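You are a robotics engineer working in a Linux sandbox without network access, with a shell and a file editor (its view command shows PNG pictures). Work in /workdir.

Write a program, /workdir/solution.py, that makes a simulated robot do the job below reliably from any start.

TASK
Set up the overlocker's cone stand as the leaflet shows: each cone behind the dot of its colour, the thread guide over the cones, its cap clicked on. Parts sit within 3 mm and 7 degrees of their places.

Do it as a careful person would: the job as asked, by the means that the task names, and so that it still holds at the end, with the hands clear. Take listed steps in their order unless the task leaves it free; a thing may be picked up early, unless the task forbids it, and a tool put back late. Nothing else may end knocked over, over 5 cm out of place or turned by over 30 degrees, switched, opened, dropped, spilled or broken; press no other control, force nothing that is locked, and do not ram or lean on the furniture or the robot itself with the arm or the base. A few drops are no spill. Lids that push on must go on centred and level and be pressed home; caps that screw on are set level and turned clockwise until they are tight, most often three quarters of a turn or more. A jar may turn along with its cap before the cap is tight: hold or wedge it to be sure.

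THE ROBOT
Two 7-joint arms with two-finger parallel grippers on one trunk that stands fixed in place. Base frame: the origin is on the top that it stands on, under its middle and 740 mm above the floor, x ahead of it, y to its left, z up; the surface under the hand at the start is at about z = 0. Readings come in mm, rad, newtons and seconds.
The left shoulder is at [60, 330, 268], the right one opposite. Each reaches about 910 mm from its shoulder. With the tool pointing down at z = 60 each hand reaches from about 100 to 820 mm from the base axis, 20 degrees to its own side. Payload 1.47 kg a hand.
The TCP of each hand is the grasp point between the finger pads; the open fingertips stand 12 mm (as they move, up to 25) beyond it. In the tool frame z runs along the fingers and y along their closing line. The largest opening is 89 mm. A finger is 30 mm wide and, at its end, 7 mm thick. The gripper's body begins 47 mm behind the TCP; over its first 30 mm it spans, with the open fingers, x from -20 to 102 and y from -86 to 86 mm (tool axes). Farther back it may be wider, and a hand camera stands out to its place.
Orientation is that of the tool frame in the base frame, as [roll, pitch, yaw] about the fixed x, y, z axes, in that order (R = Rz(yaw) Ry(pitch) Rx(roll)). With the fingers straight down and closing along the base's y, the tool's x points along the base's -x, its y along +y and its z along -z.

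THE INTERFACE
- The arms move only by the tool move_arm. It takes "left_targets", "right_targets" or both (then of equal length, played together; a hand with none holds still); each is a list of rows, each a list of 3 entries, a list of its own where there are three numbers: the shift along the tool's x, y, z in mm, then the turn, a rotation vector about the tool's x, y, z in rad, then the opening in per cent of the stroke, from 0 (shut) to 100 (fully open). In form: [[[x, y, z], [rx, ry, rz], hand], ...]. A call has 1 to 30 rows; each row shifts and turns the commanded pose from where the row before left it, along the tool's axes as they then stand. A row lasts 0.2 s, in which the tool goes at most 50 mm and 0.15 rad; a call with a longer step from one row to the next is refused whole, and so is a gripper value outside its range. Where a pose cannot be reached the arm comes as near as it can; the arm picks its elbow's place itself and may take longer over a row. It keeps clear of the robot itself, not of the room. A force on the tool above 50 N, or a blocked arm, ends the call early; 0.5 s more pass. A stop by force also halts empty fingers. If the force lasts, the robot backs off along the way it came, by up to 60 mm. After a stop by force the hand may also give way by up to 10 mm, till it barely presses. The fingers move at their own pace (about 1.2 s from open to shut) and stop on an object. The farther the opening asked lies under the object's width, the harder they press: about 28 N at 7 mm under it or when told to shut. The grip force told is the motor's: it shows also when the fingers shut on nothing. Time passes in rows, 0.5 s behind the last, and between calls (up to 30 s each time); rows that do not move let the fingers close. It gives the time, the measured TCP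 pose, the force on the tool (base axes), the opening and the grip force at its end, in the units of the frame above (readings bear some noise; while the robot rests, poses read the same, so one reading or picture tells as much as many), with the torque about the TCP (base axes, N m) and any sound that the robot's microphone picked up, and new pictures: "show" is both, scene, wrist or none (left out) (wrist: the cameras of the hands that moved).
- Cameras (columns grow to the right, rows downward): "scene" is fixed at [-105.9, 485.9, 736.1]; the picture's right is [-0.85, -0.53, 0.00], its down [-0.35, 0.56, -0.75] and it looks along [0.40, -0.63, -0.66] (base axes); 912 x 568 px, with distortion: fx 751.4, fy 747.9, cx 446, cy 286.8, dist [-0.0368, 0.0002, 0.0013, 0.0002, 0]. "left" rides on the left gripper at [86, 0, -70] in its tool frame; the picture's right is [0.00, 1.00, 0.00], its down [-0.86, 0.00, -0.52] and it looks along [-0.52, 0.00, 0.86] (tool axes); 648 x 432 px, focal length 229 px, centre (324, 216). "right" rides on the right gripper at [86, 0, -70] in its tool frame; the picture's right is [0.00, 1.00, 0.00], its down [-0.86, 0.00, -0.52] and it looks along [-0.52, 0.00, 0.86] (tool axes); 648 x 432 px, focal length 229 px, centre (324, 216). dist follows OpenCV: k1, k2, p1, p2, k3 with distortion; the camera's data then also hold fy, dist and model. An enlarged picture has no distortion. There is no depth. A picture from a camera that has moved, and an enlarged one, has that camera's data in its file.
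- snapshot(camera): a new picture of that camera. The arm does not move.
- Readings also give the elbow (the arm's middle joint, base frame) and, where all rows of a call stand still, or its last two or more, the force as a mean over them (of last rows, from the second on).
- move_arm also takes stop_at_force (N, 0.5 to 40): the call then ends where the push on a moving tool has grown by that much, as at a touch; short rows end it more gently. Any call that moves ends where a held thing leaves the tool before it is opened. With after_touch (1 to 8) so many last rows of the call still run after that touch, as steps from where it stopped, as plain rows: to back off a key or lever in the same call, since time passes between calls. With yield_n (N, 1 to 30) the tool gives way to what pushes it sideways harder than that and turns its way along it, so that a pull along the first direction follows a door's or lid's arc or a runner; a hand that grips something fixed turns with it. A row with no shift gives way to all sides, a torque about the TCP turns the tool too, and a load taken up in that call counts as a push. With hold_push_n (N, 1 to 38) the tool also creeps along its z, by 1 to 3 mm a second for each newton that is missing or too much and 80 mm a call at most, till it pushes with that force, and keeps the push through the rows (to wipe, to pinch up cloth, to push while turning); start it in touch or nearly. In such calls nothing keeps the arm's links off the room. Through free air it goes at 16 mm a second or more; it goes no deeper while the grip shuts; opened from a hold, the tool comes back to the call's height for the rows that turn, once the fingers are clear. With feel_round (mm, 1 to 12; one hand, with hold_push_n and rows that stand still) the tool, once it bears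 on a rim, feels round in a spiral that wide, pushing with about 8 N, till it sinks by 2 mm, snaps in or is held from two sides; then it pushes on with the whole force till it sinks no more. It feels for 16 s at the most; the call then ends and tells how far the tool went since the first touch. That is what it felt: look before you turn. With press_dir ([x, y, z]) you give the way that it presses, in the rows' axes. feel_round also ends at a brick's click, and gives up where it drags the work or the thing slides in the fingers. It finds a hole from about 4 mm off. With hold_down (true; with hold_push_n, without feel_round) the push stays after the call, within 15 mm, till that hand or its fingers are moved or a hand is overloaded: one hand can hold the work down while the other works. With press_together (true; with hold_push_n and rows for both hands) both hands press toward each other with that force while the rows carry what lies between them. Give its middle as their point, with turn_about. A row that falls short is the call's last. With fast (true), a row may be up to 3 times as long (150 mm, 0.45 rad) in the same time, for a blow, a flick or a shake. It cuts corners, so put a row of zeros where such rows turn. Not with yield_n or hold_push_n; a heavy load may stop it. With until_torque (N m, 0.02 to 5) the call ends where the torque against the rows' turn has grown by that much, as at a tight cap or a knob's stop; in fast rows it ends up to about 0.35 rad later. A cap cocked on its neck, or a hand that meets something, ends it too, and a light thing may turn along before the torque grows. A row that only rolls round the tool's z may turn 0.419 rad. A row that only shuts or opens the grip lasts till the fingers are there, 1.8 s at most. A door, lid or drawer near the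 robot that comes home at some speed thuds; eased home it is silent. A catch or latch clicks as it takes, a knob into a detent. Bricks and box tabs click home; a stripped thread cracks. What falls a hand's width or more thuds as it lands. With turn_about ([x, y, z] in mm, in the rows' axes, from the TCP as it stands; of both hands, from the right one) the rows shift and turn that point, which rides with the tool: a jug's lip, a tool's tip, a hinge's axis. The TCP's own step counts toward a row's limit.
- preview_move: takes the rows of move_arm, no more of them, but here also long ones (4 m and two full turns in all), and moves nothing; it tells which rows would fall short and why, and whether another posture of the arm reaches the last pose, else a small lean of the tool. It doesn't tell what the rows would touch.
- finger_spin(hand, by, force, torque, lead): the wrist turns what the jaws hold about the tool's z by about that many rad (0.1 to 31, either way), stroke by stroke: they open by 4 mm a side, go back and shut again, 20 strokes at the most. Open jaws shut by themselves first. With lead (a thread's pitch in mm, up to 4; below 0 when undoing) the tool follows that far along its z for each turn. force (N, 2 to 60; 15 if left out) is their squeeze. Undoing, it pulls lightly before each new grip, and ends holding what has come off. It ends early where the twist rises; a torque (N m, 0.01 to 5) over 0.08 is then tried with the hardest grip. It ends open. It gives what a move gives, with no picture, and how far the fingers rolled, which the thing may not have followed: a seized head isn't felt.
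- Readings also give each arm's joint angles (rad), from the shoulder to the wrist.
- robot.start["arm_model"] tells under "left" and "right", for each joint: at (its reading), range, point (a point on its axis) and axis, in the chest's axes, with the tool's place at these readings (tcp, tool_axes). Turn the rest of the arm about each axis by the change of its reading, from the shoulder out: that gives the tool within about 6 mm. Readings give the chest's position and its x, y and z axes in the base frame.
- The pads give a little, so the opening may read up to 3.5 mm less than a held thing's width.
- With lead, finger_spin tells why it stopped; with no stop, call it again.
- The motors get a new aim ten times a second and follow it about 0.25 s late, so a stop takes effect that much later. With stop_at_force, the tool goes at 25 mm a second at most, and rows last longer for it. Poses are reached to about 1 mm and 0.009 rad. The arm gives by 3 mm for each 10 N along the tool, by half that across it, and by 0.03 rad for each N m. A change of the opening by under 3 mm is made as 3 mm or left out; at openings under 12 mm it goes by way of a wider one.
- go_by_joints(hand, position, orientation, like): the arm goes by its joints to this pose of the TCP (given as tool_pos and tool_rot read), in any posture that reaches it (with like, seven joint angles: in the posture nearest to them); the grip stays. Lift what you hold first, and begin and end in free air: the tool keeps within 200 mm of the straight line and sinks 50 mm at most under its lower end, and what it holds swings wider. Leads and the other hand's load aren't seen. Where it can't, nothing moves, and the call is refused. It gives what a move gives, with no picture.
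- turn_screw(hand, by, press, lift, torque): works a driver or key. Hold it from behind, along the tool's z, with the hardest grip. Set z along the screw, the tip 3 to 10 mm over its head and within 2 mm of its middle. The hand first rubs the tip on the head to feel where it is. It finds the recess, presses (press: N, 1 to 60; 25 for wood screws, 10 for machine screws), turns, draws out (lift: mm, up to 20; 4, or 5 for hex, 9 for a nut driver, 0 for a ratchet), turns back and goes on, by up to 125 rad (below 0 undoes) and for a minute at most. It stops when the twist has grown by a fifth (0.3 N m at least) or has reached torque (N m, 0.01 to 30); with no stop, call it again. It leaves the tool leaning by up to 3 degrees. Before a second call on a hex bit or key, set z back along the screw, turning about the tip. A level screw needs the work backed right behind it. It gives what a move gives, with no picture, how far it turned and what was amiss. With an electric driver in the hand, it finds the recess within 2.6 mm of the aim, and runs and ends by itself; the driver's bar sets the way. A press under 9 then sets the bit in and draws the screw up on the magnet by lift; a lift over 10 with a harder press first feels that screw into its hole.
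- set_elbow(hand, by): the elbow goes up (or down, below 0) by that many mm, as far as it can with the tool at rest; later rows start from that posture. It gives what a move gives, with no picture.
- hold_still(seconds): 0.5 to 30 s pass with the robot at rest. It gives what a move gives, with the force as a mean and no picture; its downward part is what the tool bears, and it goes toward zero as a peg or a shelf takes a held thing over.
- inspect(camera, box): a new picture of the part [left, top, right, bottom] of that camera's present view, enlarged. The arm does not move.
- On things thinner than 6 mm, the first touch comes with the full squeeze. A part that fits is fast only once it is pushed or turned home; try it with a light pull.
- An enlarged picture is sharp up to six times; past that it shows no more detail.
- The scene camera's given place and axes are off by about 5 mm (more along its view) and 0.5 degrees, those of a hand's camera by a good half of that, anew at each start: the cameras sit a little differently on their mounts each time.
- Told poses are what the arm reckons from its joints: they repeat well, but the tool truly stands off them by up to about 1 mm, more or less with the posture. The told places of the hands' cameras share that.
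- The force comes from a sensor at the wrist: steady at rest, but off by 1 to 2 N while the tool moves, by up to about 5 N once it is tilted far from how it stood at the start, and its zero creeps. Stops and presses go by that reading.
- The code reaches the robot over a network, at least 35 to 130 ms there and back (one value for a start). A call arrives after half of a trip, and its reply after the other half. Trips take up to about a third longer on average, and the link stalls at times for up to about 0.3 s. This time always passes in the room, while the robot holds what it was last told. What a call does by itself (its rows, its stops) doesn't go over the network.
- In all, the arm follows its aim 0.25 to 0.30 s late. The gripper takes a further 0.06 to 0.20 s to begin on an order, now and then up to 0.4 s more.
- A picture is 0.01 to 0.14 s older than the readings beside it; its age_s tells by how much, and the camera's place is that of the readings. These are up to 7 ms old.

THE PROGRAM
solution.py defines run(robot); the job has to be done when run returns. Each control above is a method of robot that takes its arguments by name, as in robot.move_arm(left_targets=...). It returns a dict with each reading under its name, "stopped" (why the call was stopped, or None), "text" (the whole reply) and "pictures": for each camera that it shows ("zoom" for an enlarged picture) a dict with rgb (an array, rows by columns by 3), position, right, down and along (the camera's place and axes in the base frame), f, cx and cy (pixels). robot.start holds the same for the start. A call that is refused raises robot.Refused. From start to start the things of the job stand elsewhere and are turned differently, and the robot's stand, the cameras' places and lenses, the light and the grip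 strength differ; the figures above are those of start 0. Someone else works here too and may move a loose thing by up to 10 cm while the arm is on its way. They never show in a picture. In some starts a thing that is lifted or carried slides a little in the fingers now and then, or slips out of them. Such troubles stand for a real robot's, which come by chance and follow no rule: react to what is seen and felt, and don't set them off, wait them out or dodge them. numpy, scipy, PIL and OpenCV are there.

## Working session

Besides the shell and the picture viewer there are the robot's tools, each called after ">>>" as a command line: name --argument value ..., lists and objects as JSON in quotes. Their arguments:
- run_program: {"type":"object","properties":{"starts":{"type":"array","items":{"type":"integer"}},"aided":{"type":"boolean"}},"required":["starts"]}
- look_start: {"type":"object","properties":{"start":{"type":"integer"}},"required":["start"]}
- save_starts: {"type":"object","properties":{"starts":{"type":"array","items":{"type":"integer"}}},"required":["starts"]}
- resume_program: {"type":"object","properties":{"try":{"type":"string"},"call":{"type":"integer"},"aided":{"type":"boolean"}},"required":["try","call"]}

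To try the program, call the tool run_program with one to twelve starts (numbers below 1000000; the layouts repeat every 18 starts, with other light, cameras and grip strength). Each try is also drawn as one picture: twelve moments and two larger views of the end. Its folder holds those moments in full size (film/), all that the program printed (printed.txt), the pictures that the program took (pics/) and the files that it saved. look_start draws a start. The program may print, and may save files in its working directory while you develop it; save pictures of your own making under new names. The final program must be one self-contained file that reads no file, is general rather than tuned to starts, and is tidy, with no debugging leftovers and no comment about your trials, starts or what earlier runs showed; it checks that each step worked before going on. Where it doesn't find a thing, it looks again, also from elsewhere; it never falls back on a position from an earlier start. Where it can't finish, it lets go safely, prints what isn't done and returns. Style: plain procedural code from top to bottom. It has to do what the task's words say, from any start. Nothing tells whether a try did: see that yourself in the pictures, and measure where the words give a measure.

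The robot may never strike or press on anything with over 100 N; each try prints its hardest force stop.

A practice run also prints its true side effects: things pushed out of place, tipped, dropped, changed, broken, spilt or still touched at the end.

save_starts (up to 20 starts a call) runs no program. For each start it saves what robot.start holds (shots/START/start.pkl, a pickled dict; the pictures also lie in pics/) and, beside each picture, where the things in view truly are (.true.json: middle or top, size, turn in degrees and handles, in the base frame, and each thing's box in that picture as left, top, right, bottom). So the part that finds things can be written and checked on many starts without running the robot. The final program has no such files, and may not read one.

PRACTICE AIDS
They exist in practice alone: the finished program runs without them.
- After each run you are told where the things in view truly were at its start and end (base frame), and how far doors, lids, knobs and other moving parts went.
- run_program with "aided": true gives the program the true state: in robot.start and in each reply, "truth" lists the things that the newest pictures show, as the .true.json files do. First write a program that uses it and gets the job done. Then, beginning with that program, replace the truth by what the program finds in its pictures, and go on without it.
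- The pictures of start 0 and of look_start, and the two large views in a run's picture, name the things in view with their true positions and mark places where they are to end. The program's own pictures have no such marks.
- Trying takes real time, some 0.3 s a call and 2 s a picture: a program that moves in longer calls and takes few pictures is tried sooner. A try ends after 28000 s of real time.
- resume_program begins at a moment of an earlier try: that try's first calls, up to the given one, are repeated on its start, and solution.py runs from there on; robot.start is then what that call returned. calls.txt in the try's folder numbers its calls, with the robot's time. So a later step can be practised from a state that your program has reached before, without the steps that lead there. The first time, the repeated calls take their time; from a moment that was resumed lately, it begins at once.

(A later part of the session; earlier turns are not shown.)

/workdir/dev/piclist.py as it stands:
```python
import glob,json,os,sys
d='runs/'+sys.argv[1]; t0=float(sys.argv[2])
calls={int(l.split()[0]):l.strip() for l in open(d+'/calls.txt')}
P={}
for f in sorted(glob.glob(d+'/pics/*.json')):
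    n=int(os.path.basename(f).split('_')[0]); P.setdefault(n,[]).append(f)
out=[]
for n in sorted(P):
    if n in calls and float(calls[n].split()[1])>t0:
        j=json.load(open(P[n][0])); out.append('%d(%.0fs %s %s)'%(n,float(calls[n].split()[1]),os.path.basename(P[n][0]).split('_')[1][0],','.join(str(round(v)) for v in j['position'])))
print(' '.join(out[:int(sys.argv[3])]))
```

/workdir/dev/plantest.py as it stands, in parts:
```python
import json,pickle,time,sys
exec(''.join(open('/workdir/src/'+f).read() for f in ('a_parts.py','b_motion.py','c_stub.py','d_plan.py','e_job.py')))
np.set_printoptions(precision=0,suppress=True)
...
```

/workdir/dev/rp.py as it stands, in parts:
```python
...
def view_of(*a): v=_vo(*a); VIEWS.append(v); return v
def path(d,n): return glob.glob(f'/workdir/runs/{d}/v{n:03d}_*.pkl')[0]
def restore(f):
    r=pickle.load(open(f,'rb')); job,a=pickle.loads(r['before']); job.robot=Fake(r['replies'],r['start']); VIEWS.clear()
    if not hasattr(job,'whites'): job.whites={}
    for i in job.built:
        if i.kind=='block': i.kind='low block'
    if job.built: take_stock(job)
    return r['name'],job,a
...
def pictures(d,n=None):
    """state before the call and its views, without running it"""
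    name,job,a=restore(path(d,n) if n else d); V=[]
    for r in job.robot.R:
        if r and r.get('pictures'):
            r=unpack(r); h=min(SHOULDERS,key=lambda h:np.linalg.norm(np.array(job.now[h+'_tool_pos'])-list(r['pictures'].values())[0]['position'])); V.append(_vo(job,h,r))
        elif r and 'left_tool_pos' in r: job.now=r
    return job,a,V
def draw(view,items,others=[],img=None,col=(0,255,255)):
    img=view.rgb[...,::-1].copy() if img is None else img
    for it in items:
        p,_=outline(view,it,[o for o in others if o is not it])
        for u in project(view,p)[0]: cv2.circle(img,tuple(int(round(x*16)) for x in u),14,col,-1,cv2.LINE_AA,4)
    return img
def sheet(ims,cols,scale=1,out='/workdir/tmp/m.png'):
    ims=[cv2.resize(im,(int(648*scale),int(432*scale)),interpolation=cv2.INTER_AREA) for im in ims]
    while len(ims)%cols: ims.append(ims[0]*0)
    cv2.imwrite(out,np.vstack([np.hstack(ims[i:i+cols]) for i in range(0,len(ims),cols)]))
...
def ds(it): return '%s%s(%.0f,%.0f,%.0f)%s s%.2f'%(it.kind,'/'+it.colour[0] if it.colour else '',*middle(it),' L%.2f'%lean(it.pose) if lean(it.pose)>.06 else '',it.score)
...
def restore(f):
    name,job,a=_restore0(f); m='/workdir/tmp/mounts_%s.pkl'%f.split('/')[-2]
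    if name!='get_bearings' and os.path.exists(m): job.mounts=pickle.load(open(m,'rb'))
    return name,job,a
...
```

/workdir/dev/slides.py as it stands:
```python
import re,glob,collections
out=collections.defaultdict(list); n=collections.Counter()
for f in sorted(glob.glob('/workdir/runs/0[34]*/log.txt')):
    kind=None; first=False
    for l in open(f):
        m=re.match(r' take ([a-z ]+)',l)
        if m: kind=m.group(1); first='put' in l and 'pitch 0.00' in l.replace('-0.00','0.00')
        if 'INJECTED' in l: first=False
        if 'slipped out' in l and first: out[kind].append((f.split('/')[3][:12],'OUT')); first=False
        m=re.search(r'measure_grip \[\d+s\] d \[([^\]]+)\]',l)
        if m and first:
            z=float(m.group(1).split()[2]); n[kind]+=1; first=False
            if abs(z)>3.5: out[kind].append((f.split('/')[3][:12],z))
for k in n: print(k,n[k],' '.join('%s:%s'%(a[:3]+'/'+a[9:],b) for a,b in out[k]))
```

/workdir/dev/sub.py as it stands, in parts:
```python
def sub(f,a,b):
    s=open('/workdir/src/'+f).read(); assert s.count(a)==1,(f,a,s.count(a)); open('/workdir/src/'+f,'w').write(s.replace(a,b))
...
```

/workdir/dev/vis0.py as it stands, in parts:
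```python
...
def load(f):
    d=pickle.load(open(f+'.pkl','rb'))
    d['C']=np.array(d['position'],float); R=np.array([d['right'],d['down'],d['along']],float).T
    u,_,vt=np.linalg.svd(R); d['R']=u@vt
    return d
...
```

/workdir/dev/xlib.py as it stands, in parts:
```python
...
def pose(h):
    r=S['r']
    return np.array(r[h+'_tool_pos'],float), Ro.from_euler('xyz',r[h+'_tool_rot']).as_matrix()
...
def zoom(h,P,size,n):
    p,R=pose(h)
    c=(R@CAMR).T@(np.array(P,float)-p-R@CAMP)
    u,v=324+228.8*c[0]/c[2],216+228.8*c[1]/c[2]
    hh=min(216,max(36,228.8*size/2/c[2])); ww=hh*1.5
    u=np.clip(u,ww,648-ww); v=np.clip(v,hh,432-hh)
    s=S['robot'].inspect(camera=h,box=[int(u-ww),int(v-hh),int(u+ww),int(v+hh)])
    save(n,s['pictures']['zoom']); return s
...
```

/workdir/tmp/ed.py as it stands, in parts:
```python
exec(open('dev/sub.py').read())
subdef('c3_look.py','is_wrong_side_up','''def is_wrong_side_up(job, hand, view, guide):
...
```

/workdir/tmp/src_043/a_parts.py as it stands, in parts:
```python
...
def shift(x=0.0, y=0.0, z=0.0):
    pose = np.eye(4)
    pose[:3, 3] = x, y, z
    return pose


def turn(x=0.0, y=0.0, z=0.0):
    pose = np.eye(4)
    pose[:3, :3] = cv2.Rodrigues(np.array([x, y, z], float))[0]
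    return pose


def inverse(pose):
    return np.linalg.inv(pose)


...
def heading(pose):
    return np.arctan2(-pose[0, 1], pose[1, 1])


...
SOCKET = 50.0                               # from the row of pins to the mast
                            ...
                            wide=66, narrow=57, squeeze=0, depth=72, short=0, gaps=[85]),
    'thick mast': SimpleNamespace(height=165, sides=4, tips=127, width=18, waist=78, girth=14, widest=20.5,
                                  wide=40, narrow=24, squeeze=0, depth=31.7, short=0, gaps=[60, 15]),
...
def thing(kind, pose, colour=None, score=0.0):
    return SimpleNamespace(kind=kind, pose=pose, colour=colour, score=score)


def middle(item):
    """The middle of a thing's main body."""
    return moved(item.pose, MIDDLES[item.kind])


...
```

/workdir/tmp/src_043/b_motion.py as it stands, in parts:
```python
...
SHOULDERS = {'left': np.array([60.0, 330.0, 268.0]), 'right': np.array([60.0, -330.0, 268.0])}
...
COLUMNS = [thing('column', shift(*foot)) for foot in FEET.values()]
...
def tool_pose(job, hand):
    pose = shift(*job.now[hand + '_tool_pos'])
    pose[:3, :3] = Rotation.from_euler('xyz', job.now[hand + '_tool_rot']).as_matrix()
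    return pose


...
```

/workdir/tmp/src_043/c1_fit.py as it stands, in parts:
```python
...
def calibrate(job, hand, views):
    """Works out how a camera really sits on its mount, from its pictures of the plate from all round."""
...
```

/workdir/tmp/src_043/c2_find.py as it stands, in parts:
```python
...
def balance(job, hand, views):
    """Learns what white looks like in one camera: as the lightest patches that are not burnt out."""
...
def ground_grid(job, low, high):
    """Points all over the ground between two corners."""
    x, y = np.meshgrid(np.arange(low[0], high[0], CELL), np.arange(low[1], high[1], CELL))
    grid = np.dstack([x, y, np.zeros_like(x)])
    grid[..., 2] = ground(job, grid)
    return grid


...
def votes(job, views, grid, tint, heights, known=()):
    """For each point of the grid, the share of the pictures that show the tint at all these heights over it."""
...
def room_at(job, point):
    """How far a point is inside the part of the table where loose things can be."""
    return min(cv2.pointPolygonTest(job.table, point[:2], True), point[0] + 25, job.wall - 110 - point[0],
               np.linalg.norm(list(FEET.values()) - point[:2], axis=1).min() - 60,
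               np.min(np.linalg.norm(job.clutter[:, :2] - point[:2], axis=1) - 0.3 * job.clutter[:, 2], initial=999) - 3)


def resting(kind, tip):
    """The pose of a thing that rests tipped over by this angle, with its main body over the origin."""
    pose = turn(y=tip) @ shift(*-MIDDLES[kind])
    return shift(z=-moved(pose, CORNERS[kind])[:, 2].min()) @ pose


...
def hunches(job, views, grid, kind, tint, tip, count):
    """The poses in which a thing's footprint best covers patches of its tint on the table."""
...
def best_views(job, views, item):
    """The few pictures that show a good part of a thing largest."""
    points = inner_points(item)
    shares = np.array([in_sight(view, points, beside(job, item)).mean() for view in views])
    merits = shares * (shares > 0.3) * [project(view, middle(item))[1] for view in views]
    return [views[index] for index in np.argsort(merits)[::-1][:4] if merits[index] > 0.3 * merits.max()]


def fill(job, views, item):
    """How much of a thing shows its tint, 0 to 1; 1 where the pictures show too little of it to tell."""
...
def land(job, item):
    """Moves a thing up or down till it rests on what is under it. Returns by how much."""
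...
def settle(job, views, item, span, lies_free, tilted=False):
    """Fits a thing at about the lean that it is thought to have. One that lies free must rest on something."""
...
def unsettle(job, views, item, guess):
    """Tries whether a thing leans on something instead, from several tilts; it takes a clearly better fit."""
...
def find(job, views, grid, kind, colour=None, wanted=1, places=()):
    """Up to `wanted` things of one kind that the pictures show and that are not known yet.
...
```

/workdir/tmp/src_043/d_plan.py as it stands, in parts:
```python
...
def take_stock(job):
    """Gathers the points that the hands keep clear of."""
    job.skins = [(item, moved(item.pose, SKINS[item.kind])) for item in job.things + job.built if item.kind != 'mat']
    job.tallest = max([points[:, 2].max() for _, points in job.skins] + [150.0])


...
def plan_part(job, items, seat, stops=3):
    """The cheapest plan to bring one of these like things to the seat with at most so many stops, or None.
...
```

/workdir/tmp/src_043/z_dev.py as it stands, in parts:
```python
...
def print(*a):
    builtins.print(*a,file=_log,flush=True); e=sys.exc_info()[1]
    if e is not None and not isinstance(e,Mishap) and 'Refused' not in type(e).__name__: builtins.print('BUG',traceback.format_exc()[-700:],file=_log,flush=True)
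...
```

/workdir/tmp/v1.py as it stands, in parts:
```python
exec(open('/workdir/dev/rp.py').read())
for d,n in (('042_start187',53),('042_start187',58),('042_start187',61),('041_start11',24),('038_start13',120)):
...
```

View /workdir/tmp/m.png

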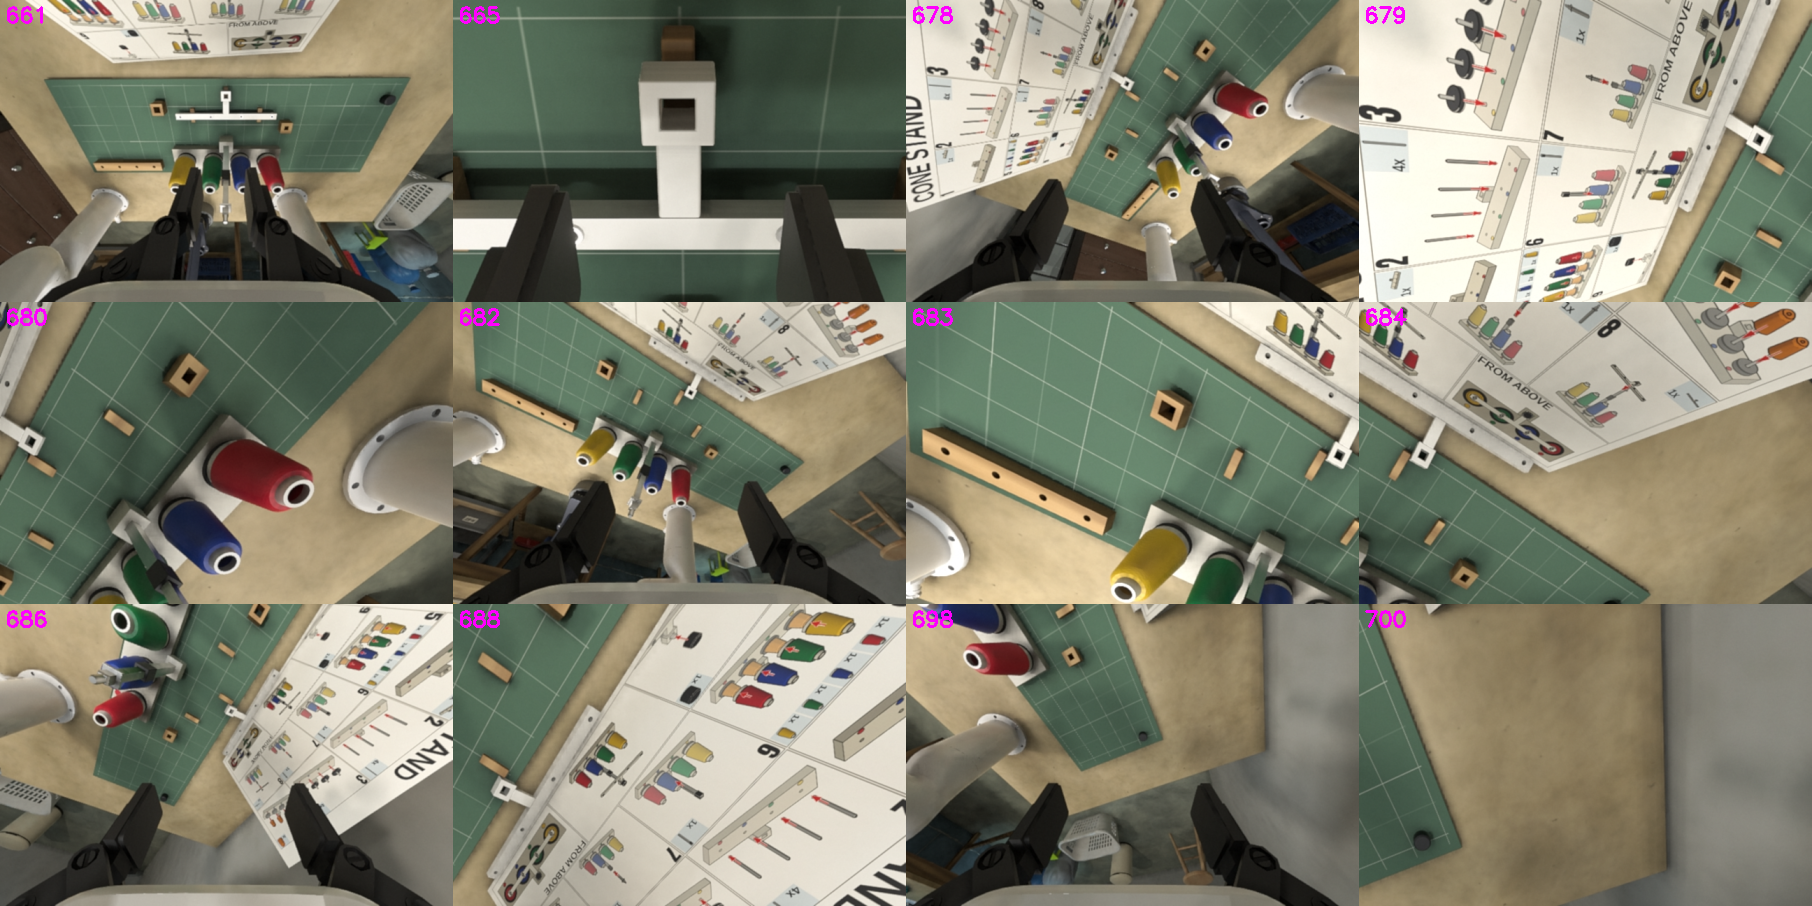

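```bash
cd /workdir && python3 dev/slides.py; for d in runs/04[03]_start* runs/03[4-69]_start*; do grep -q INJECTED $d/log.txt || grep -B3 -E "^(cone|guide|holder|pin|thick mast) [0-9]: it slipped out" $d/log.txt | cut -c1-190 | sed "s|^|${d:5}|" ; done | grep -v "^.*--$" | head -70; python3 dev/piclist.py 044_start207 800 1 >/dev/null; grep -n -B8 -A2 "hold_still" runs/044_start210/calls.txt | tail -60 | awk '{printf "%s %s %s|",$1,$2,$4}'
```

```text
pin 344 031/139:-7.3 033/151:5.5 033/151:6.1 035/166:OUT 036/177:-6.5 036/178:-12.0 038/173:4.5 040/193:-11.6
felt 331 030/108:-3.6 030/111:-7.3 030/120:-4.0 030/120:-4.0 031/132:-6.2 033/153:-3.6 033/155:-4.5 033/156:OUT 034/159:-5.8 034/160:OUT 034/161:OUT 034/161:OUT 034/161:OUT 034/163:-4.5 034/164:-4.7 034/164:OUT 034/165:-7.7 034/165:OUT 035/166:-3.6 035/167:-3.7 036/173:-5.6 036/177:-3.9 036/177:OUT 036/181:OUT 036/181:-6.0 036/181:OUT 036/181:OUT 038/14:OUT 038/178:-4.7 039/182:OUT 039/182:-7.2 039/182:OUT 039/182:-9.5 039/184:OUT 039/185:OUT 039/185:OUT 039/190:-7.2 039/194:OUT 039/194:-3.8 040/186:OUT 040/188:-3.7 040/189:-4.0 040/189:-8.6 040/192:-6.7 040/197:-3.9 043/198:-3.7 043/200:-6.1 043/205:OUT 043/205:OUT
holder 300 030/108:-7.2 030/109:-4.1 030/111:-5.3 030/111:-5.3 032/144:-3.6 032/145:OUT 032/145:-4.9 032/146:-3.7 033/152:-4.1 034/161:-7.2 034/165:-6.3 035/166:-4.4 035/167:-9.2 035/168:-3.7 036/172:-4.3 036/177:-6.2 036/178:-9.5 036/181:OUT 036/181:-7.4 038/9:-4.2 039/194:-5.6 040/192:-5.8 040/192:-5.8 043/198:-8.2 043/205:OUT
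cone 284 030/111:-10.2 030/120:-4.1 030/120:-4.0 030/120:-3.7 033/152:OUT 033/155:-8.4 034/159:-6.0 034/160:OUT 034/160:-4.5 034/162:-7.7 034/163:-6.4 034/164:-4.5 034/165:-9.3 035/166:-4.4 035/166:OUT 035/166:-3.9 035/166:-4.6 035/167:-7.3 035/168:-12.1 035/171:-5.5 036/172:-8.2 036/173:OUT 036/177:OUT 036/177:OUT 036/178:-10.8 036/178:-14.7 038/13:-6.3 038/13:-5.3 038/178:-7.8 038/9:-5.0 039/182:-7.5 039/182:OUT 039/182:-6.9 039/184:-16.7 039/184:-4.0 039/185:-8.1 039/190:-5.8 039/194:-5.6 040/189:-7.5 040/189:-17.0 040/192:OUT 043/198:OUT
thick mast 86 036/178:-13.2 037/2:-5.1 038/178:-7.8
thin mast 80 
guide 70 036/173:OUT 036/174:-4.1 036/175:-4.0 036/177:-4.2 036/178:OUT 038/13:-4.0 039/184:OUT 039/194:-4.2 040/189:OUT 041/16:OUT
cap 71 039/185:-5.6 043/198:-4.5
040_start189   #599 814s r m [ 439.3 -200.9   47.1] F [ 0.1 -0.2 -1.5] w 43.9 0.1 [6]   
040_start189   #600 815s r m [ 439.2 -200.9   46.8] F [-0.2 -0.1 -1.3] w 22.1 27.9    
040_start189   #602 819s r m [ 439.5 -200.7   75.4] F [-0.4 -0.2 -1.8] w 0.0 12.8 [12]  stopped in row 6 (right hand): the held thing left the tool; the commanded pose is now the 
040_start189guide 1: it slipped out of the fingers
040_start192   #448 671s r m [ 296.7 -429.3  108.5] F [-0.3  0.   0.4] w 45.6 24.5    
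040_start192   #450 675s r m [ 296.3 -428.3  137. ] F [-0.6 -0.2 -0.5] w 45.6 24.0 [12]   
040_start192   #452 676s r m [ 294.1 -427.3  309.3] F [-0.6  0.3  0.2] w 9.6 1.2   stopped in row 5 (right hand): the held thing left the tool; the commanded pose is now the 
040_start192cone 1: it slipped out of the fingers
043_start198   #535 837s r m [273.5 143.9 121.3] F [ 0.4 -0.3 -1.3] w 48.3 26.8 [12]   
043_start198   #537 839s r m [272.2 143.4 312.8] F [ 0.4  0.2 -1.4] w 47.7 0.0    
043_start198   #538 840s r J [271.9 143.6 312.9] F [ 0.6 -0.8 -0.3] w 21.3 1.6  [ 1.1  0.1  0.1  1.6 -0.   1.4  2. ] stopped (right hand): the held thing left the tool; the commanded pose is now the mea
043_start198cone 3: it slipped out of the fingers
043_start205   #457 684s r m [ 332.  -415.9   46.8] F [-0.4 -0.3  0.6] w 38.0 27.7    
043_start205   #459 688s r m [ 332.2 -415.8   75. ] F [-0.5  0.3 -0.2] w 38.0 28.1 [12]   
043_start205   #461 689s r m [ 332.4 -415.5  180.2] F [-0.1  0.2  0.2] w 0.0 12.1   stopped in row 3 (right hand): the held thing left the tool; the commanded pose is now the 
043_start205holder 1: it slipped out of the fingers
034_start160   #415 605s r m [321.8 194.  107.8] F [ 0.3 -0.1  0.1] w 45.6 26.9    
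034_start160   #417 609s r m [321.7 194.4 136.3] F [ 0.   0.4 -1.2] w 45.6 27.3 [12]   
034_start160   #419 611s r m [321.9 194.5 299.9] F [-0.3  0.2 -0.1] w 0.0 1.5   stopped in row 5 (right hand): the held thing left the tool; the commanded pose is now the 
034_start160cone 1: it slipped out of the fingers
035_start166   #121 199s l m [231.7  69.3 117.4] F [-0.3  0.  -0.1] w 8.0 25.9 [12]   
035_start166   #123 201s l m [231.6  69.1 308.8] F [-0.5 -0.1  0. ] w 8.0 26.5    
035_start166   #124 203s l J [255.3 -84.9 323.2] F [-2.  -0.5 -3.2] w 0.0 20.7  [ 1.1 -0.1  0.1  1.8  0.   1.4  1.8] stopped (left hand): the held thing left the tool; the commanded pose is now the meas
035_start166pin 3: it slipped out of the fingers
035_start166   #470 691s r m [ 492.9 -616.2  269.2] F [-0.3 -0.5  0.2] w 37.6 25.7    
035_start166   #471 693s r J [ 366.2 -494.5  268.2] F [-0.1 -0.2 -0.2] w 37.6 25.6  [-0.6 -0.7 -0.   2.6  0.2  1.  -0.7]  
035_start166   #472 694s r m [ 365.5 -495.1  189. ] F [-0.2 -0.3 -0.2] w 0.0 15.6   stopped in row 5 (right hand): the held thing left the tool; the commanded pose is now the {'heard': 'thud'}
035_start166holder 1: it slipped out of the fingers
035_start166   #599 848s r m [323.  143.7 107.5] F [-0.3 -0.2  0.2] w 45.6 24.2    
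035_start166   #601 852s r m [323.1 144.3 136.5] F [-0.3 -0.3 -0.7] w 45.6 24.6 [12]   
035_start166   #603 854s r m [322.7 144.3 327.7] F [-0.3 -0.2  0.2] w 20.4 1.3   stopped in row 5 (right hand): the held thing left the tool; the commanded pose is now the {'heard': 'thud'}
035_start166cone 3: it slipped out of the fingers
036_start173   #529 749s l m [433.1 346.  107.7] F [0.5 0.4 1. ] w 45.6 27.1    
036_start173   #531 753s l m [432.9 346.1 136.3] F [ 0.5  0.4 -0.5] w 45.6 27.4 [12]   
036_start173   #533 754s l m [433.2 345.9 288.4] F [0.4 0.7 0.7] w 16.0 1.7   stopped in row 5 (left hand): the held thing left the tool; the commanded pose is now the  
036_start173cone 4: it slipped out of the fingers
036_start173   #639 871s l m [437.3 100.8  47.9] F [0.4 0.4 0.9] w 22.0 28.0    
036_start173   #641 875s l m [437.2 100.7  76.7] F [ 0.1  0.7 -0.1] w 22.0 27.8 [12]   
036_start173   #643 876s l m [437.1 101.  242. ] F [0.2 0.4 0.5] w 0.0 22.4   stopped in row 5 (left hand): the held thing left the tool; the commanded pose is now the  
036_start173guide 1: it slipped out of the fingers
036_start177   #424 627s l m [402.3 214.3 108.5] F [-0.4 -0.5  2.7] w 45.5 27.1    
036_start177   #426 631s l m [401.8 214.9 136. ] F [ 0.3 -0.2 -0.3] w 45.5 28.0 [12]   
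036_start177   #428 633s l m [401.4 215.7 325.9] F [-0.1 -0.1 -0.3] w 26.8 0.7   stopped in row 5 (left hand): the held thing left the tool; the commanded pose is now the  {'heard': 'thud'}
036_start177cone 2: it slipped out of the fingers
036_start177   #477 693s l m [322.  195.7 107.7] F [ 0.2 -0.5  0.4] w 45.5 27.0    
036_start177   #479 697s l m [322.1 195.2 136.3] F [ 0.3 -0.5 -0.3] w 45.5 26.6 [12]   
036_start177   #481 699s l m [321.3 195.8 323.7] F [ 0.2  0.1 -0.5] w 35.2 0.2   stopped in row 5 (left hand): the held thing left the tool; the commanded pose is now the  {'heard': 'thud'}
036_start177cone 3: it slipped out of the fingers
036_start178   #578 782s r m [437.3 -50.9  76.2] F [-0.6  0.1 -0.9] w 22.1 26.4 [12]   
036_start178   #580 784s r m [436.8 -51.1 350. ] F [-0.4 -0.1 -1.4] w 22.1 26.5    
036_start178   #581 786s r J [322.3 -48.  353.6] F [-0.8  0.4  0.5] w 0.0 22.0  [ 0.8 -0.3  0.   2.   0.   1.4  0.8] stopped (right hand): the held thing left the tool; the commanded pose is now the mea
036_start178guide 1: it slipped out of the fingers
036_start181   #399 589s r m [ 275.8 -620.1   75. ] F [ 0.3 -0.6 -0.6] w 38.1 20.6 [12]   
036_start181   #401 591s r m [ 275.6 -620.2  267.2] F [ 0.2 -1.1 -0.1] w 38.1 20.6    
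036_start181   #402 592s r J [ 378.6 -449.1  267.8] F [ 0.9  2.7 -0.1] w 6.5 1.6  [-0.4 -0.5  0.   2.4 -0.   1.2  2.2] stopped (right hand): the held thing left the tool; the commanded pose is now the m
036_start181holder 4: it slipped out of the fingers
039_start182   #603 898s l m [308.7 290.2 108.5] F [-0.5 -1.6  1.4] w 45.5 23.4    
039_start182   #605 901s l m [308.4 290.2 136.3] F [-0.1 -1.   0.3] w 45.5 23.2 [12]   
039_start182   #607 903s l m [309.1 289.4 328. ] F [ 0.6 -1.   0.7] w 31.5 1.3   stopped in row 5 (left hand): the held thing left the tool; the commanded pose is now the  {'heard': 'thud'}
039_start182cone 3: it slipped out of the fingers
039_start184   #643 921s r m [ 438.5 -201.    47.8] F [-0.7  0.2  1.3] w 28.1 0.0 [6]   
039_start184   #644 922s r m [ 438.5 -201.    48. ] F [-0.5  0.3  1.5] w 22.1 27.4    
039_start184   #646 925s r m [ 438.7 -200.9   72.5] F [-0.6  0.3  1.2] w 0.0 12.4 [12]  stopped in row 6 (right hand): the held thing left the tool; the commanded pose is now the 
039_start184guide 1: it slipped out of the fingers
--  |470-470 706.0 go_by_joints|471-471 706.1 snapshot|472-472 706.1 preview_move|473-473 707.3 move_arm|474-474 707.4 inspect|475-475 708.5 move_arm|476-476 711.6 move_arm|477-477 713.6 move_arm|478:478 715.3 hold_still|479-479 717.1 move_arm|480-480 717.1 preview_move|--  |501-501 742.8 go_by_joints|502-502 742.8 snapshot|503-503 742.9 preview_move|504-504 744.9 move_arm|505-505 744.9 inspect|506-506 746.0 move_arm|507-507 749.2 move_arm|508-508 751.1 move_arm|509:509 752.9 hold_still|510-510 754.6 move_arm|511-511 754.7 preview_move|--  |532-532 782.0 go_by_joints|533-533 782.0 snapshot|534-534 782.1 preview_move|535-535 783.4 move_arm|536-536 783.5 inspect|537-537 784.7 move_arm|538-538 787.9 move_arm|539-539 789.8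 move_arm|540:540 791.6 hold_still|541-541 793.4 move_arm|542-542 793.4 preview_move|--  |559-559 814.8 go_by_joints|560-560 814.9 snapshot|561-561 814.9 preview_move|562-562 816.3 move_arm|563-563 816.3 inspect|564-564 817.6 move_arm|565-565 820.2 move_arm|566-566 821.6 move_arm|567:567 823.3 hold_still|568-568 825.1 move_arm|569-569 825.2 preview_move|--  |761-761 1213.9 go_by_joints|762-762 1214.0 snapshot|763-763 1214.0 preview_move|764-764 1216.4 move_arm|765-765 1216.4 inspect|766-766 1218.2 move_arm|767-767 1224.4 move_arm|768-768 1226.0 move_arm|769:769 1227.7 hold_still|770-770 1228.9 move_arm|771-771 1229.0 preview_move|
```

```bash
cd /workdir && export OMP_NUM_THREADS=1 OPENBLAS_NUM_THREADS=1 && python3 - <<'EOF'
import json,cv2,numpy as np
ims=[]
for d,n,w in (('044_start207',636,13.8),('044_start207',610,40)):
    j=json.load(open(f'runs/{d}/pics/{n}_zoom.json')); im=cv2.imread(f'runs/{d}/pics/{n}_zoom.png'); print(im.shape,j)
    s=1.5; im=cv2.resize(im,None,fx=s,fy=s); im=np.uint8(255*(im/255.)**0.5)
    C=np.array([86,0,-70.]); R=np.array([[0,1,0],[-.857,0,-.515],[-.515,0,.857]])
    tip=np.sqrt(55**2-(w/2-8.2)**2)-30
    for b in range(0,61,10):
        for sg in (1,-1):
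            p=R@(np.array([15,sg*w/2,tip-b])-C); u=(np.array([j['cx'],j['cy']])+j['f']*p[:2]/p[2])*s
            cv2.circle(im,tuple(int(x) for x in u),2,(0,255,255),-1)
        cv2.putText(im,str(b),(int(u[0])+8,int(u[1])),0,.45,(255,0,255),1)
    ims.append(im)
cv2.imwrite('tmp/m.png',np.hstack(ims))
EOF
cat src/c1_fit.py | sed -n 1,187p
```

```text
(432, 648, 3) {'position': [434.8, -199.5, 170.9], 'right': [0.0025, -1.0, -0.0024], 'down': [0.0216, -0.0023, 0.9997], 'along': [-0.9997, -0.0025, 0.0216], 'f': 258.8, 'cx': 321.7, 'cy': 187.7, 'age_s': 0.048}
(432, 648, 3) {'position': [354.3, -248.6, 203.5], 'right': [-1.0, -0.0009, -0.0033], 'down': [-0.0024, 0.8541, 0.52], 'along': [0.0024, 0.52, -0.8541], 'f': 721.6, 'cx': 313.0, 'cy': -6.3, 'age_s': 0.031}


# ---------------------------------------------------------------- fitting a shape to pictures

BODIES = {kind: [np.unique(ConvexHull(np.vstack([ring[::1 + len(ring) // 40] for ring in rings])).equations.round(4), axis=0)
                 for rings, _ in shape] for kind, shape in SHAPES.items()}


def project(view, points):
    """The pixels where points show, and how many pixels make a millimetre there."""
    local = (points - view.camera[:3, 3]) @ view.camera[:3, :3]
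    scale = view.f / np.maximum(local[..., 2:], 5)
    return local[..., :2] * scale + view.centre, scale[..., 0]


def sample(image, pixels):
    return cv2.remap(image, pixels.astype(np.float32), None, cv2.INTER_LINEAR)


def blot(mask, pixels):
    cv2.fillConvexPoly(mask, cv2.convexHull(pixels.round().astype(np.int32)), 0)


def view_of(job, hand, reply):
    """A hand camera's picture, with where it was taken from and which of it is clear of the hand."""
    picture = reply['pictures'].get('zoom') or reply['pictures'][hand]
    camera = shift(*picture['position'])
    camera[:3, :3] = np.c_[picture['right'], picture['down'], picture['along']]
    view = SimpleNamespace(hand=hand, camera=camera @ job.mounts[hand], f=picture['f'], rgb=picture['rgb'],
                           centre=np.array([picture['cx'], picture['cy']]) - 0.5, edges={}, tints={},
                           clear=np.pad(np.ones(np.subtract(picture['rgb'].shape[:2], 6), np.float32), 3))
    half = job.now[hand + '_grip_width'] / 2
    finger = np.vstack([oblong(31, 10, fingertips(2 * half) + 1, 0, half + 4.5),
                        oblong(33, 26, -25, 0, half + 12.5), oblong(33, 26, -60, 0, half + 12.5)])
    knuckle = np.vstack([oblong(38, 24, -12, 0, half + 16), oblong(38, half + 30, -60, 0, half / 2 + 35)])
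    palm = np.vstack(block(72, 130, -80, -46, -4))
    for corners in (finger, finger * [1, -1, 1], knuckle, knuckle * [1, -1, 1], palm):
        blot(view.clear, project(view, moved(tool_pose(job, hand), corners))[0])
    return view


def is_behind(eye, points, pose, planes):
    """Which of the points a convex body hides from the eye."""
    heights = moved(inverse(pose), np.vstack([eye, points])) @ planes[:, :3].T + planes[:, 3] + 0.25
    start, end = heights[0], heights[1:]
    crossing = start / (start - end + 1e-9)
    enters = np.where(start > 0, np.where(end > 0, 2, crossing), 0).max(axis=1)
    leaves = np.where((start <= 0) & (end > 0), crossing, 1).min(axis=1)
    return enters < leaves


def in_sight(view, points, items):
    """Which of the points are in the picture and hidden neither by the hand nor by these things."""
    pixels, _ = project(view, points)
    seen = sample(view.clear, pixels[None])[0] > 0.5
    low, high = pixels[seen].min(axis=0, initial=1e6), pixels[seen].max(axis=0, initial=-1e6)
    for item in items:
        covered, _ = project(view, moved(item.pose, CORNERS[item.kind]))
        if (covered.min(axis=0) < high).all() and (covered.max(axis=0) > low).all():
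            for planes in BODIES[item.kind]:
                seen[seen] = ~is_behind(view.camera[:3, 3], points[seen], item.pose, planes)
    return seen


def outline(view, item, others):
    """Points on the edges that a thing shows in a picture, and the pixel directions across these edges."""
    lines = []
    for rings, edges in SHAPES[item.kind]:
        corners = np.vstack(rings)
        pixels, _ = project(view, moved(item.pose, corners))
        lines += [corners[cv2.convexHull(pixels.astype(np.float32), returnPoints=False)[:, 0]]] + edges
    lines = [moved(item.pose, along_edges(line, max(2.5, np.ptp(CORNERS[item.kind]) / 100))) for line in lines]
    starts, ends = np.vstack(lines), np.vstack([np.roll(line, -1, axis=0) for line in lines])
    seen = in_sight(view, (starts + ends) / 2, [item] + others)
    along = unit(project(view, ends[seen])[0] - project(view, starts[seen])[0])
    return (starts + ends)[seen] / 2, along[:, ::-1] * [1, -1]


def edge_strength(view, blur, pixels, across):
    """How clearly, from 0 to 1, the picture changes in the direction `across` at each row of pixels."""
    blur = round(max(1.0, blur))
    if blur not in view.edges:
        smooth = cv2.GaussianBlur(view.rgb + np.float32(12), (0, 0), blur)
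        level = cv2.GaussianBlur(smooth, (0, 0), 2 * blur)
        red, green, blue = np.moveaxis((cv2.Sobel(smooth, -1, 1, 0) + 1j * cv2.Sobel(smooth, -1, 0, 1)) / level, 2, 0)
        squares = (0.3 * blur) ** 2 * ((red + green + blue) ** 2 / 9 + 2 * (red - green) ** 2 + 2 * (blue - green) ** 2)
        view.edges[blur] = np.dstack([squares.real, squares.imag]).astype(np.float32)
    doubled = np.c_[across[:, 0] ** 2 - across[:, 1] ** 2, 2 * across[:, 0] * across[:, 1]]
    step = np.sqrt(np.maximum(0, np.einsum('ijk,ik->ij', sample(view.edges[blur], pixels), doubled)))
    return step / (step + 0.1)


def match_edges(view, item, others, reach):
    """Pairs the thing's outline with the nearest edges of the picture, up to `reach` mm away.

    Gives the points, the normals of the planes through the eye that they should lie in, and the
    weights of these pairs; None where the thing is out of sight.
    """
    points, across = outline(view, item, others)
    if len(points) < 8:
        return None
    pixels, scale = project(view, points)
    steps = np.linspace(-1, 1, 25)
    probes = pixels[:, None] + across[:, None] * (np.maximum(reach * scale, 1.5)[:, None] * steps)[..., None]
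    strength = edge_strength(view, np.median(scale) * reach / 7, probes, across)
    peaks = (strength >= np.roll(strength, 1, axis=1)) & (strength >= np.roll(strength, -1, axis=1))
    merit = (strength * peaks * np.exp(-steps ** 2))[:, 1:-1]
    found = probes[np.arange(len(points)), merit.argmax(axis=1) + 1]
    normals = np.c_[across, -np.sum(across * (found - view.centre), axis=1) / view.f] @ view.camera[:3, :3].T
    return SimpleNamespace(view=view, points=points, across=across, normals=normals, weights=merit.max(axis=1),
                           noise=np.maximum(reach / 4, 0.5 / scale))


def misfit(match, motion):
    """The weighted gaps between matched edges once the thing has moved; wild ones count for little."""
    gaps = np.sum((moved(motion, match.points) - match.view.camera[:3, 3]) * match.normals, axis=1) / match.noise
    return match.weights * gaps / np.sqrt(1 + gaps ** 2 / 2) * np.sqrt(min(1, 60 / len(gaps)))


def change_in(frame, change):
    """The motion in the base frame for a shift and a turn in this frame's axes."""
    return frame @ shift(*change[:3]) @ turn(*change[3:]) @ inverse(frame)


def scan(views, item, others, frame, span):
    """Shifts the thing, by up to `span` along the frame's axes, to where its outline meets most edges."""
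    step = max(1.2, max(span) / (8 if min(span) else 12))
    grid = np.stack(np.meshgrid(*[step * np.arange(-(size // step), size // step + 1) for size in span]), axis=-1)
    shifts = grid.reshape(-1, 3) @ frame[:3, :3].T
    score = -0.03 * np.linalg.norm(shifts, axis=1) / max(span)
    for view in views:
        points, across = outline(view, item, others)
        if len(points) >= 8:
            few = slice(None, None, 1 + len(points) // 200)
            pixels, scale = project(view, points[few, None] + shifts)
            score += edge_strength(view, 0.5 * step * np.median(scale), pixels, across[few]).mean(axis=0)
    item.pose = shift(*shifts[score.argmax()]) @ item.pose


def fit(views, item, others, frame, slack, span=None):
    """Moves the thing so that its outline lies on the pictures' edges. Returns how well it does, 0 to 1.

    `slack` tells how far off the thing's pose is likely to be, as shifts along and turns about the
    axes of `frame`; `span` asks for a wider search first.
    """
    guess = item.pose
    if span:
        scan(views, item, others, frame, span)
    frame = item.pose @ inverse(guess) @ frame
    start, slack, amounts = item.pose, np.array(slack, float), np.zeros(6)
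    for reach in (4, 2.5, 2.5, 1.5, 1.0, 0.7):
        matches = [match for view in views for match in [match_edges(view, item, others, reach)] if match]
        if not matches:
            return 0.0
        undo = start @ inverse(item.pose)

        def residuals(amounts):
            motion = change_in(frame, amounts * slack) @ undo
            return np.concatenate([misfit(match, motion) for match in matches] + [amounts])

        amounts = least_squares(residuals, amounts, method='lm', max_nfev=40).x
        item.pose = change_in(frame, amounts * slack) @ start
    return np.concatenate([match.weights for match in matches]).mean()


def calibrate(job, hand, views):
    """Works out how a camera really sits on its mount, from its pictures of the plate from all round."""
    for span in (18, 5):
        sights = []
        for view in views:
            seen = thing('plate', job.plate.pose)
            if fit([view], seen, [], seen.pose, (5, 5, 10, 0.01, 0.01, 0.01), (span, span, span)) > 0.33:
                sights.append((match_edges(view, seen, [], 1.5), inverse(seen.pose)))

        def poses(amounts):
            return (change_in(np.eye(4), amounts[:6] * (4, 4, 10, 0.006, 0.006, 0.006)),
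                    change_in(job.plate.pose, amounts[6:] * (8, 8, 0, 0, 0, 0.03)) @ job.plate.pose)

        def residuals(amounts):
            mount, pose = poses(amounts)
            return np.concatenate([misfit(match, match.view.camera @ inverse(match.view.camera @ mount) @ pose @ undo)
                                   for match, undo in sights] + [amounts])

        mount, job.plate.pose = poses(least_squares(residuals, np.zeros(12)).x)
        job.mounts[hand] = job.mounts[hand] @ mount
        for view in views:
            view.camera = view.camera @ mount
```

View /workdir/tmp/m.png

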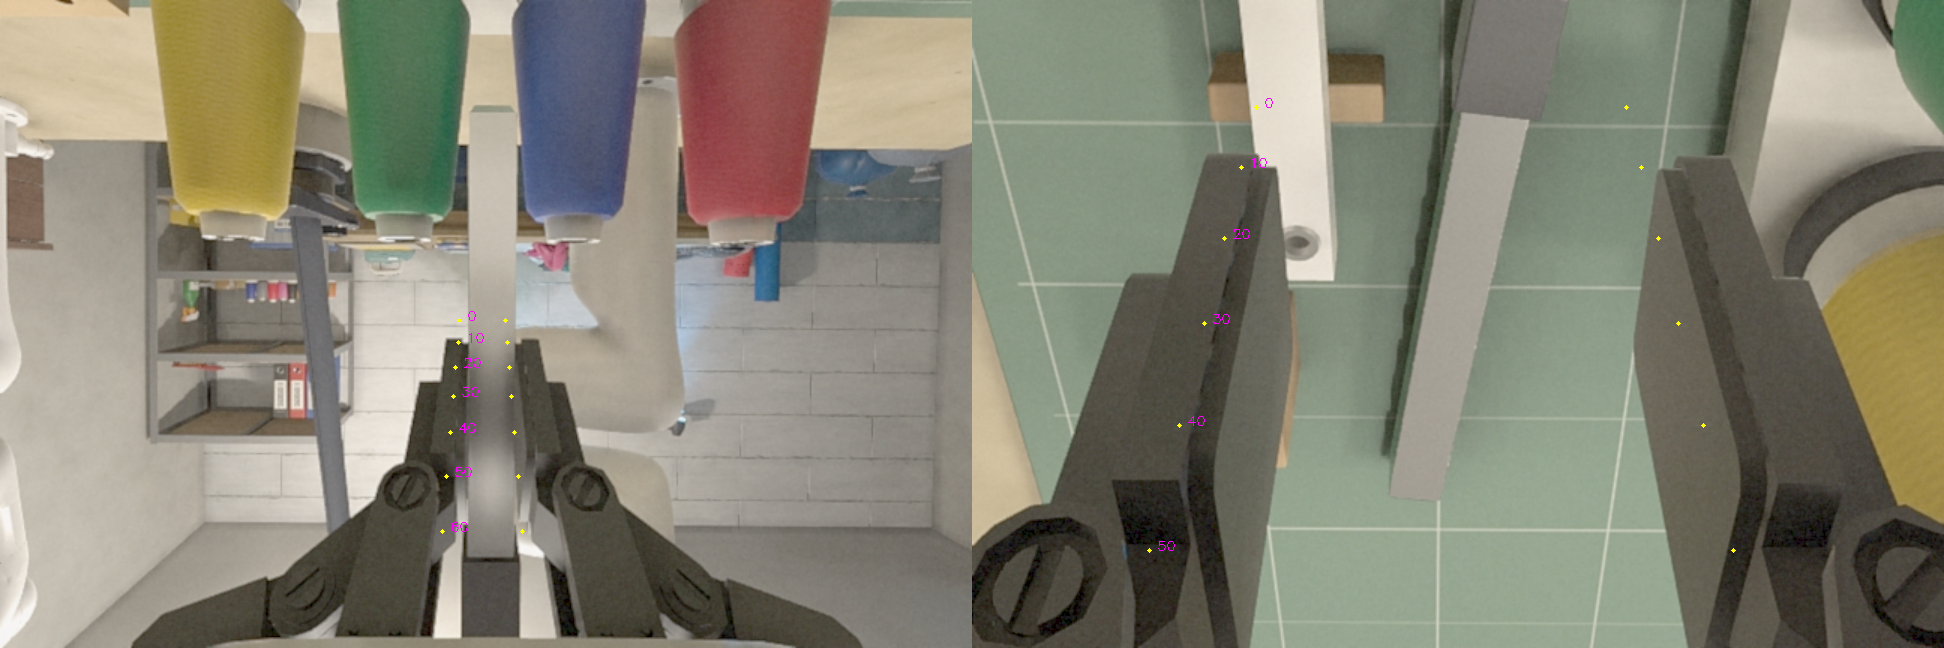

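```bash
cd /workdir && export OMP_NUM_THREADS=1 OPENBLAS_NUM_THREADS=1 && python3 - <<'EOF'
exec(open('dev/sub.py').read())
sub('a_parts.py',"sides=4, tips=127, width=18, waist=78","sides=4, tips=96, width=14, waist=78")
EOF
cat > dev/fin.py <<'EOF'
exec(open('/workdir/dev/rp.py').read())
import json
def load(job,d,n,hand=None,width=89.):
    f=glob.glob(f'/workdir/runs/{d}/pics/{n:03d}_*.json')[0]; p=json.load(open(f)); p['rgb']=cv2.imread(f[:-4]+'png')[...,::-1].copy()
    k=f.split('_')[-1][:-5]; hand=hand or k
    cam=shift(*p['position']); cam[:3,:3]=np.c_[p['right'],p['down'],p['along']]
    tool=cam@inverse(job.lenses[hand].on_tool)
    job.now=dict(job.now); job.now.update({hand+'_tool_pos':tool[:3,3],hand+'_tool_rot':Rotation.from_matrix(tool[:3,:3]).as_euler('xyz'),hand+'_grip_width':width})
    return view_of(job,hand,{'pictures':{k:p}})
def adopt(d,like,step):
    """job state of a dev run of the same layout, recalibrated on run d's pictures"""
    c='/workdir/tmp/adopt_%s_%s.pkl'%(d,step)
    L=open(f'/workdir/runs/{like}/log.txt').read(); import re
    n=int(re.search(r' v(\d+) ',L[L.index('== '+step):]).group(1)); _,job,a=restore(path(like,n))
    if os.path.exists(c): job.mounts,job.whites=pickle.load(open(c,'rb')); return job
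    job.mounts={h:np.eye(4) for h in SHOULDERS}; plate=job.plate.pose.copy()
    F=sorted(int(os.path.basename(f)[:3]) for f in glob.glob(f'/workdir/runs/{d}/pics/0[0-9][0-9]_*.json') if not 'zoom' in f and not f.split('/')[-1].startswith('000'))
    z=min(int(os.path.basename(f)[:3]) for f in glob.glob(f'/workdir/runs/{d}/pics/*zoom.json'))
    V=[load(job,d,n) for n in F if n<z-4]
    for h in ('right','left'):
        own=[v for v in V if v.hand==h]; calibrate(job,h,own); balance(job,h,own)
    job.plate.pose=plate; pickle.dump((job.mounts,job.whites),open(c,'wb')); return job
EOF
cat > dev/t_212.py <<'EOF'
exec(open('/workdir/dev/fin.py').read())
d='044_start212'; t=time.time(); job=adopt(d,'039_start194','guide'); print(time.time()-t,job.mounts['right'][:3,3],job.wall,job.clutter[job.clutter[:,2]<1][[0,-1]])
job.things=[i for i in job.things if i.kind!='guide']; take_stock(job)
V=[load(job,d,n,'right') for n in (678,679,680,682,683,684,686,687,688)]
grid=ground_grid(job,(100,-450),(800,300))
H=hunches(job,V,grid,'guide','white',0,6); print([ (ds(thing('guide',h)),round(heading(h),2)) for h in H[::2]])
t=time.time(); F=find(job,V,grid,'guide'); print([ds(i) for i in F],time.time()-t)
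sh=votes(job,V,grid,'white',[8],job.things+job.built+COLUMNS)
cv2.imwrite('/workdir/tmp/m2.png',cv2.resize(np.uint8(sh*255),None,fx=3,fy=3))
g=thing('guide',shift(453,-117,0)@turn(z=np.radians(183))@resting('guide',np.pi)@shift(-SOCKET)); 
for yaw in (3,183):
  g=thing('guide',shift(453,-117,23)@turn(z=np.radians(yaw))@turn(x=np.pi)); print(ds(g))
land(job,g); settle(job,best_views(job,V,g),g,12,True); print(ds(g),room_at(job,middle(g)),fill(job,V,g))
unsettle(job,best_views(job,V,g),g,g.pose); print(ds(g))
sheet([draw(V[i],[g]) for i in (1,4,5,8)],2)
job.things.append(g); take_stock(job); job.barred=[]
t=time.time(); p=plan_part(job,[g],job.seat); print(time.time()-t, p and (p.cost,p.hand,p.stops,p.stop))
pickle.dump(g,open('/workdir/tmp/g212.pkl','wb'))
EOF
python3 dev/t_212.py
```

```text
5.220677137374878 [2.7 1.  5.3] 738.0 [[ 530.1 -274.6   -0.4]
 [ 508.8  169.4   -1. ]]
[('guide(511,-114,5) s0.00', np.float64(0.06)), ('guide(517,-150,5) s0.00', np.float64(0.13)), ('guide(223,-99,35) s0.00', np.float64(-0.0)), ('guide(286,-24,35) s0.00', np.float64(3.09)), ('guide(283,-102,35) s0.00', np.float64(3.09)), ('guide(514,-3,5) s0.00', np.float64(3.03))]
['guide(509,-116,7) L0.26 s0.56'] 25.420403003692627
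guide(403,-120,18) L3.14 s0.00
guide(503,-114,18) L3.14 s0.00
guide(509,-116,7) L2.87 s0.56 11.0610899343723 1.0
guide(509,-116,7) L2.87 s0.56
0.11715126037597656 None
```

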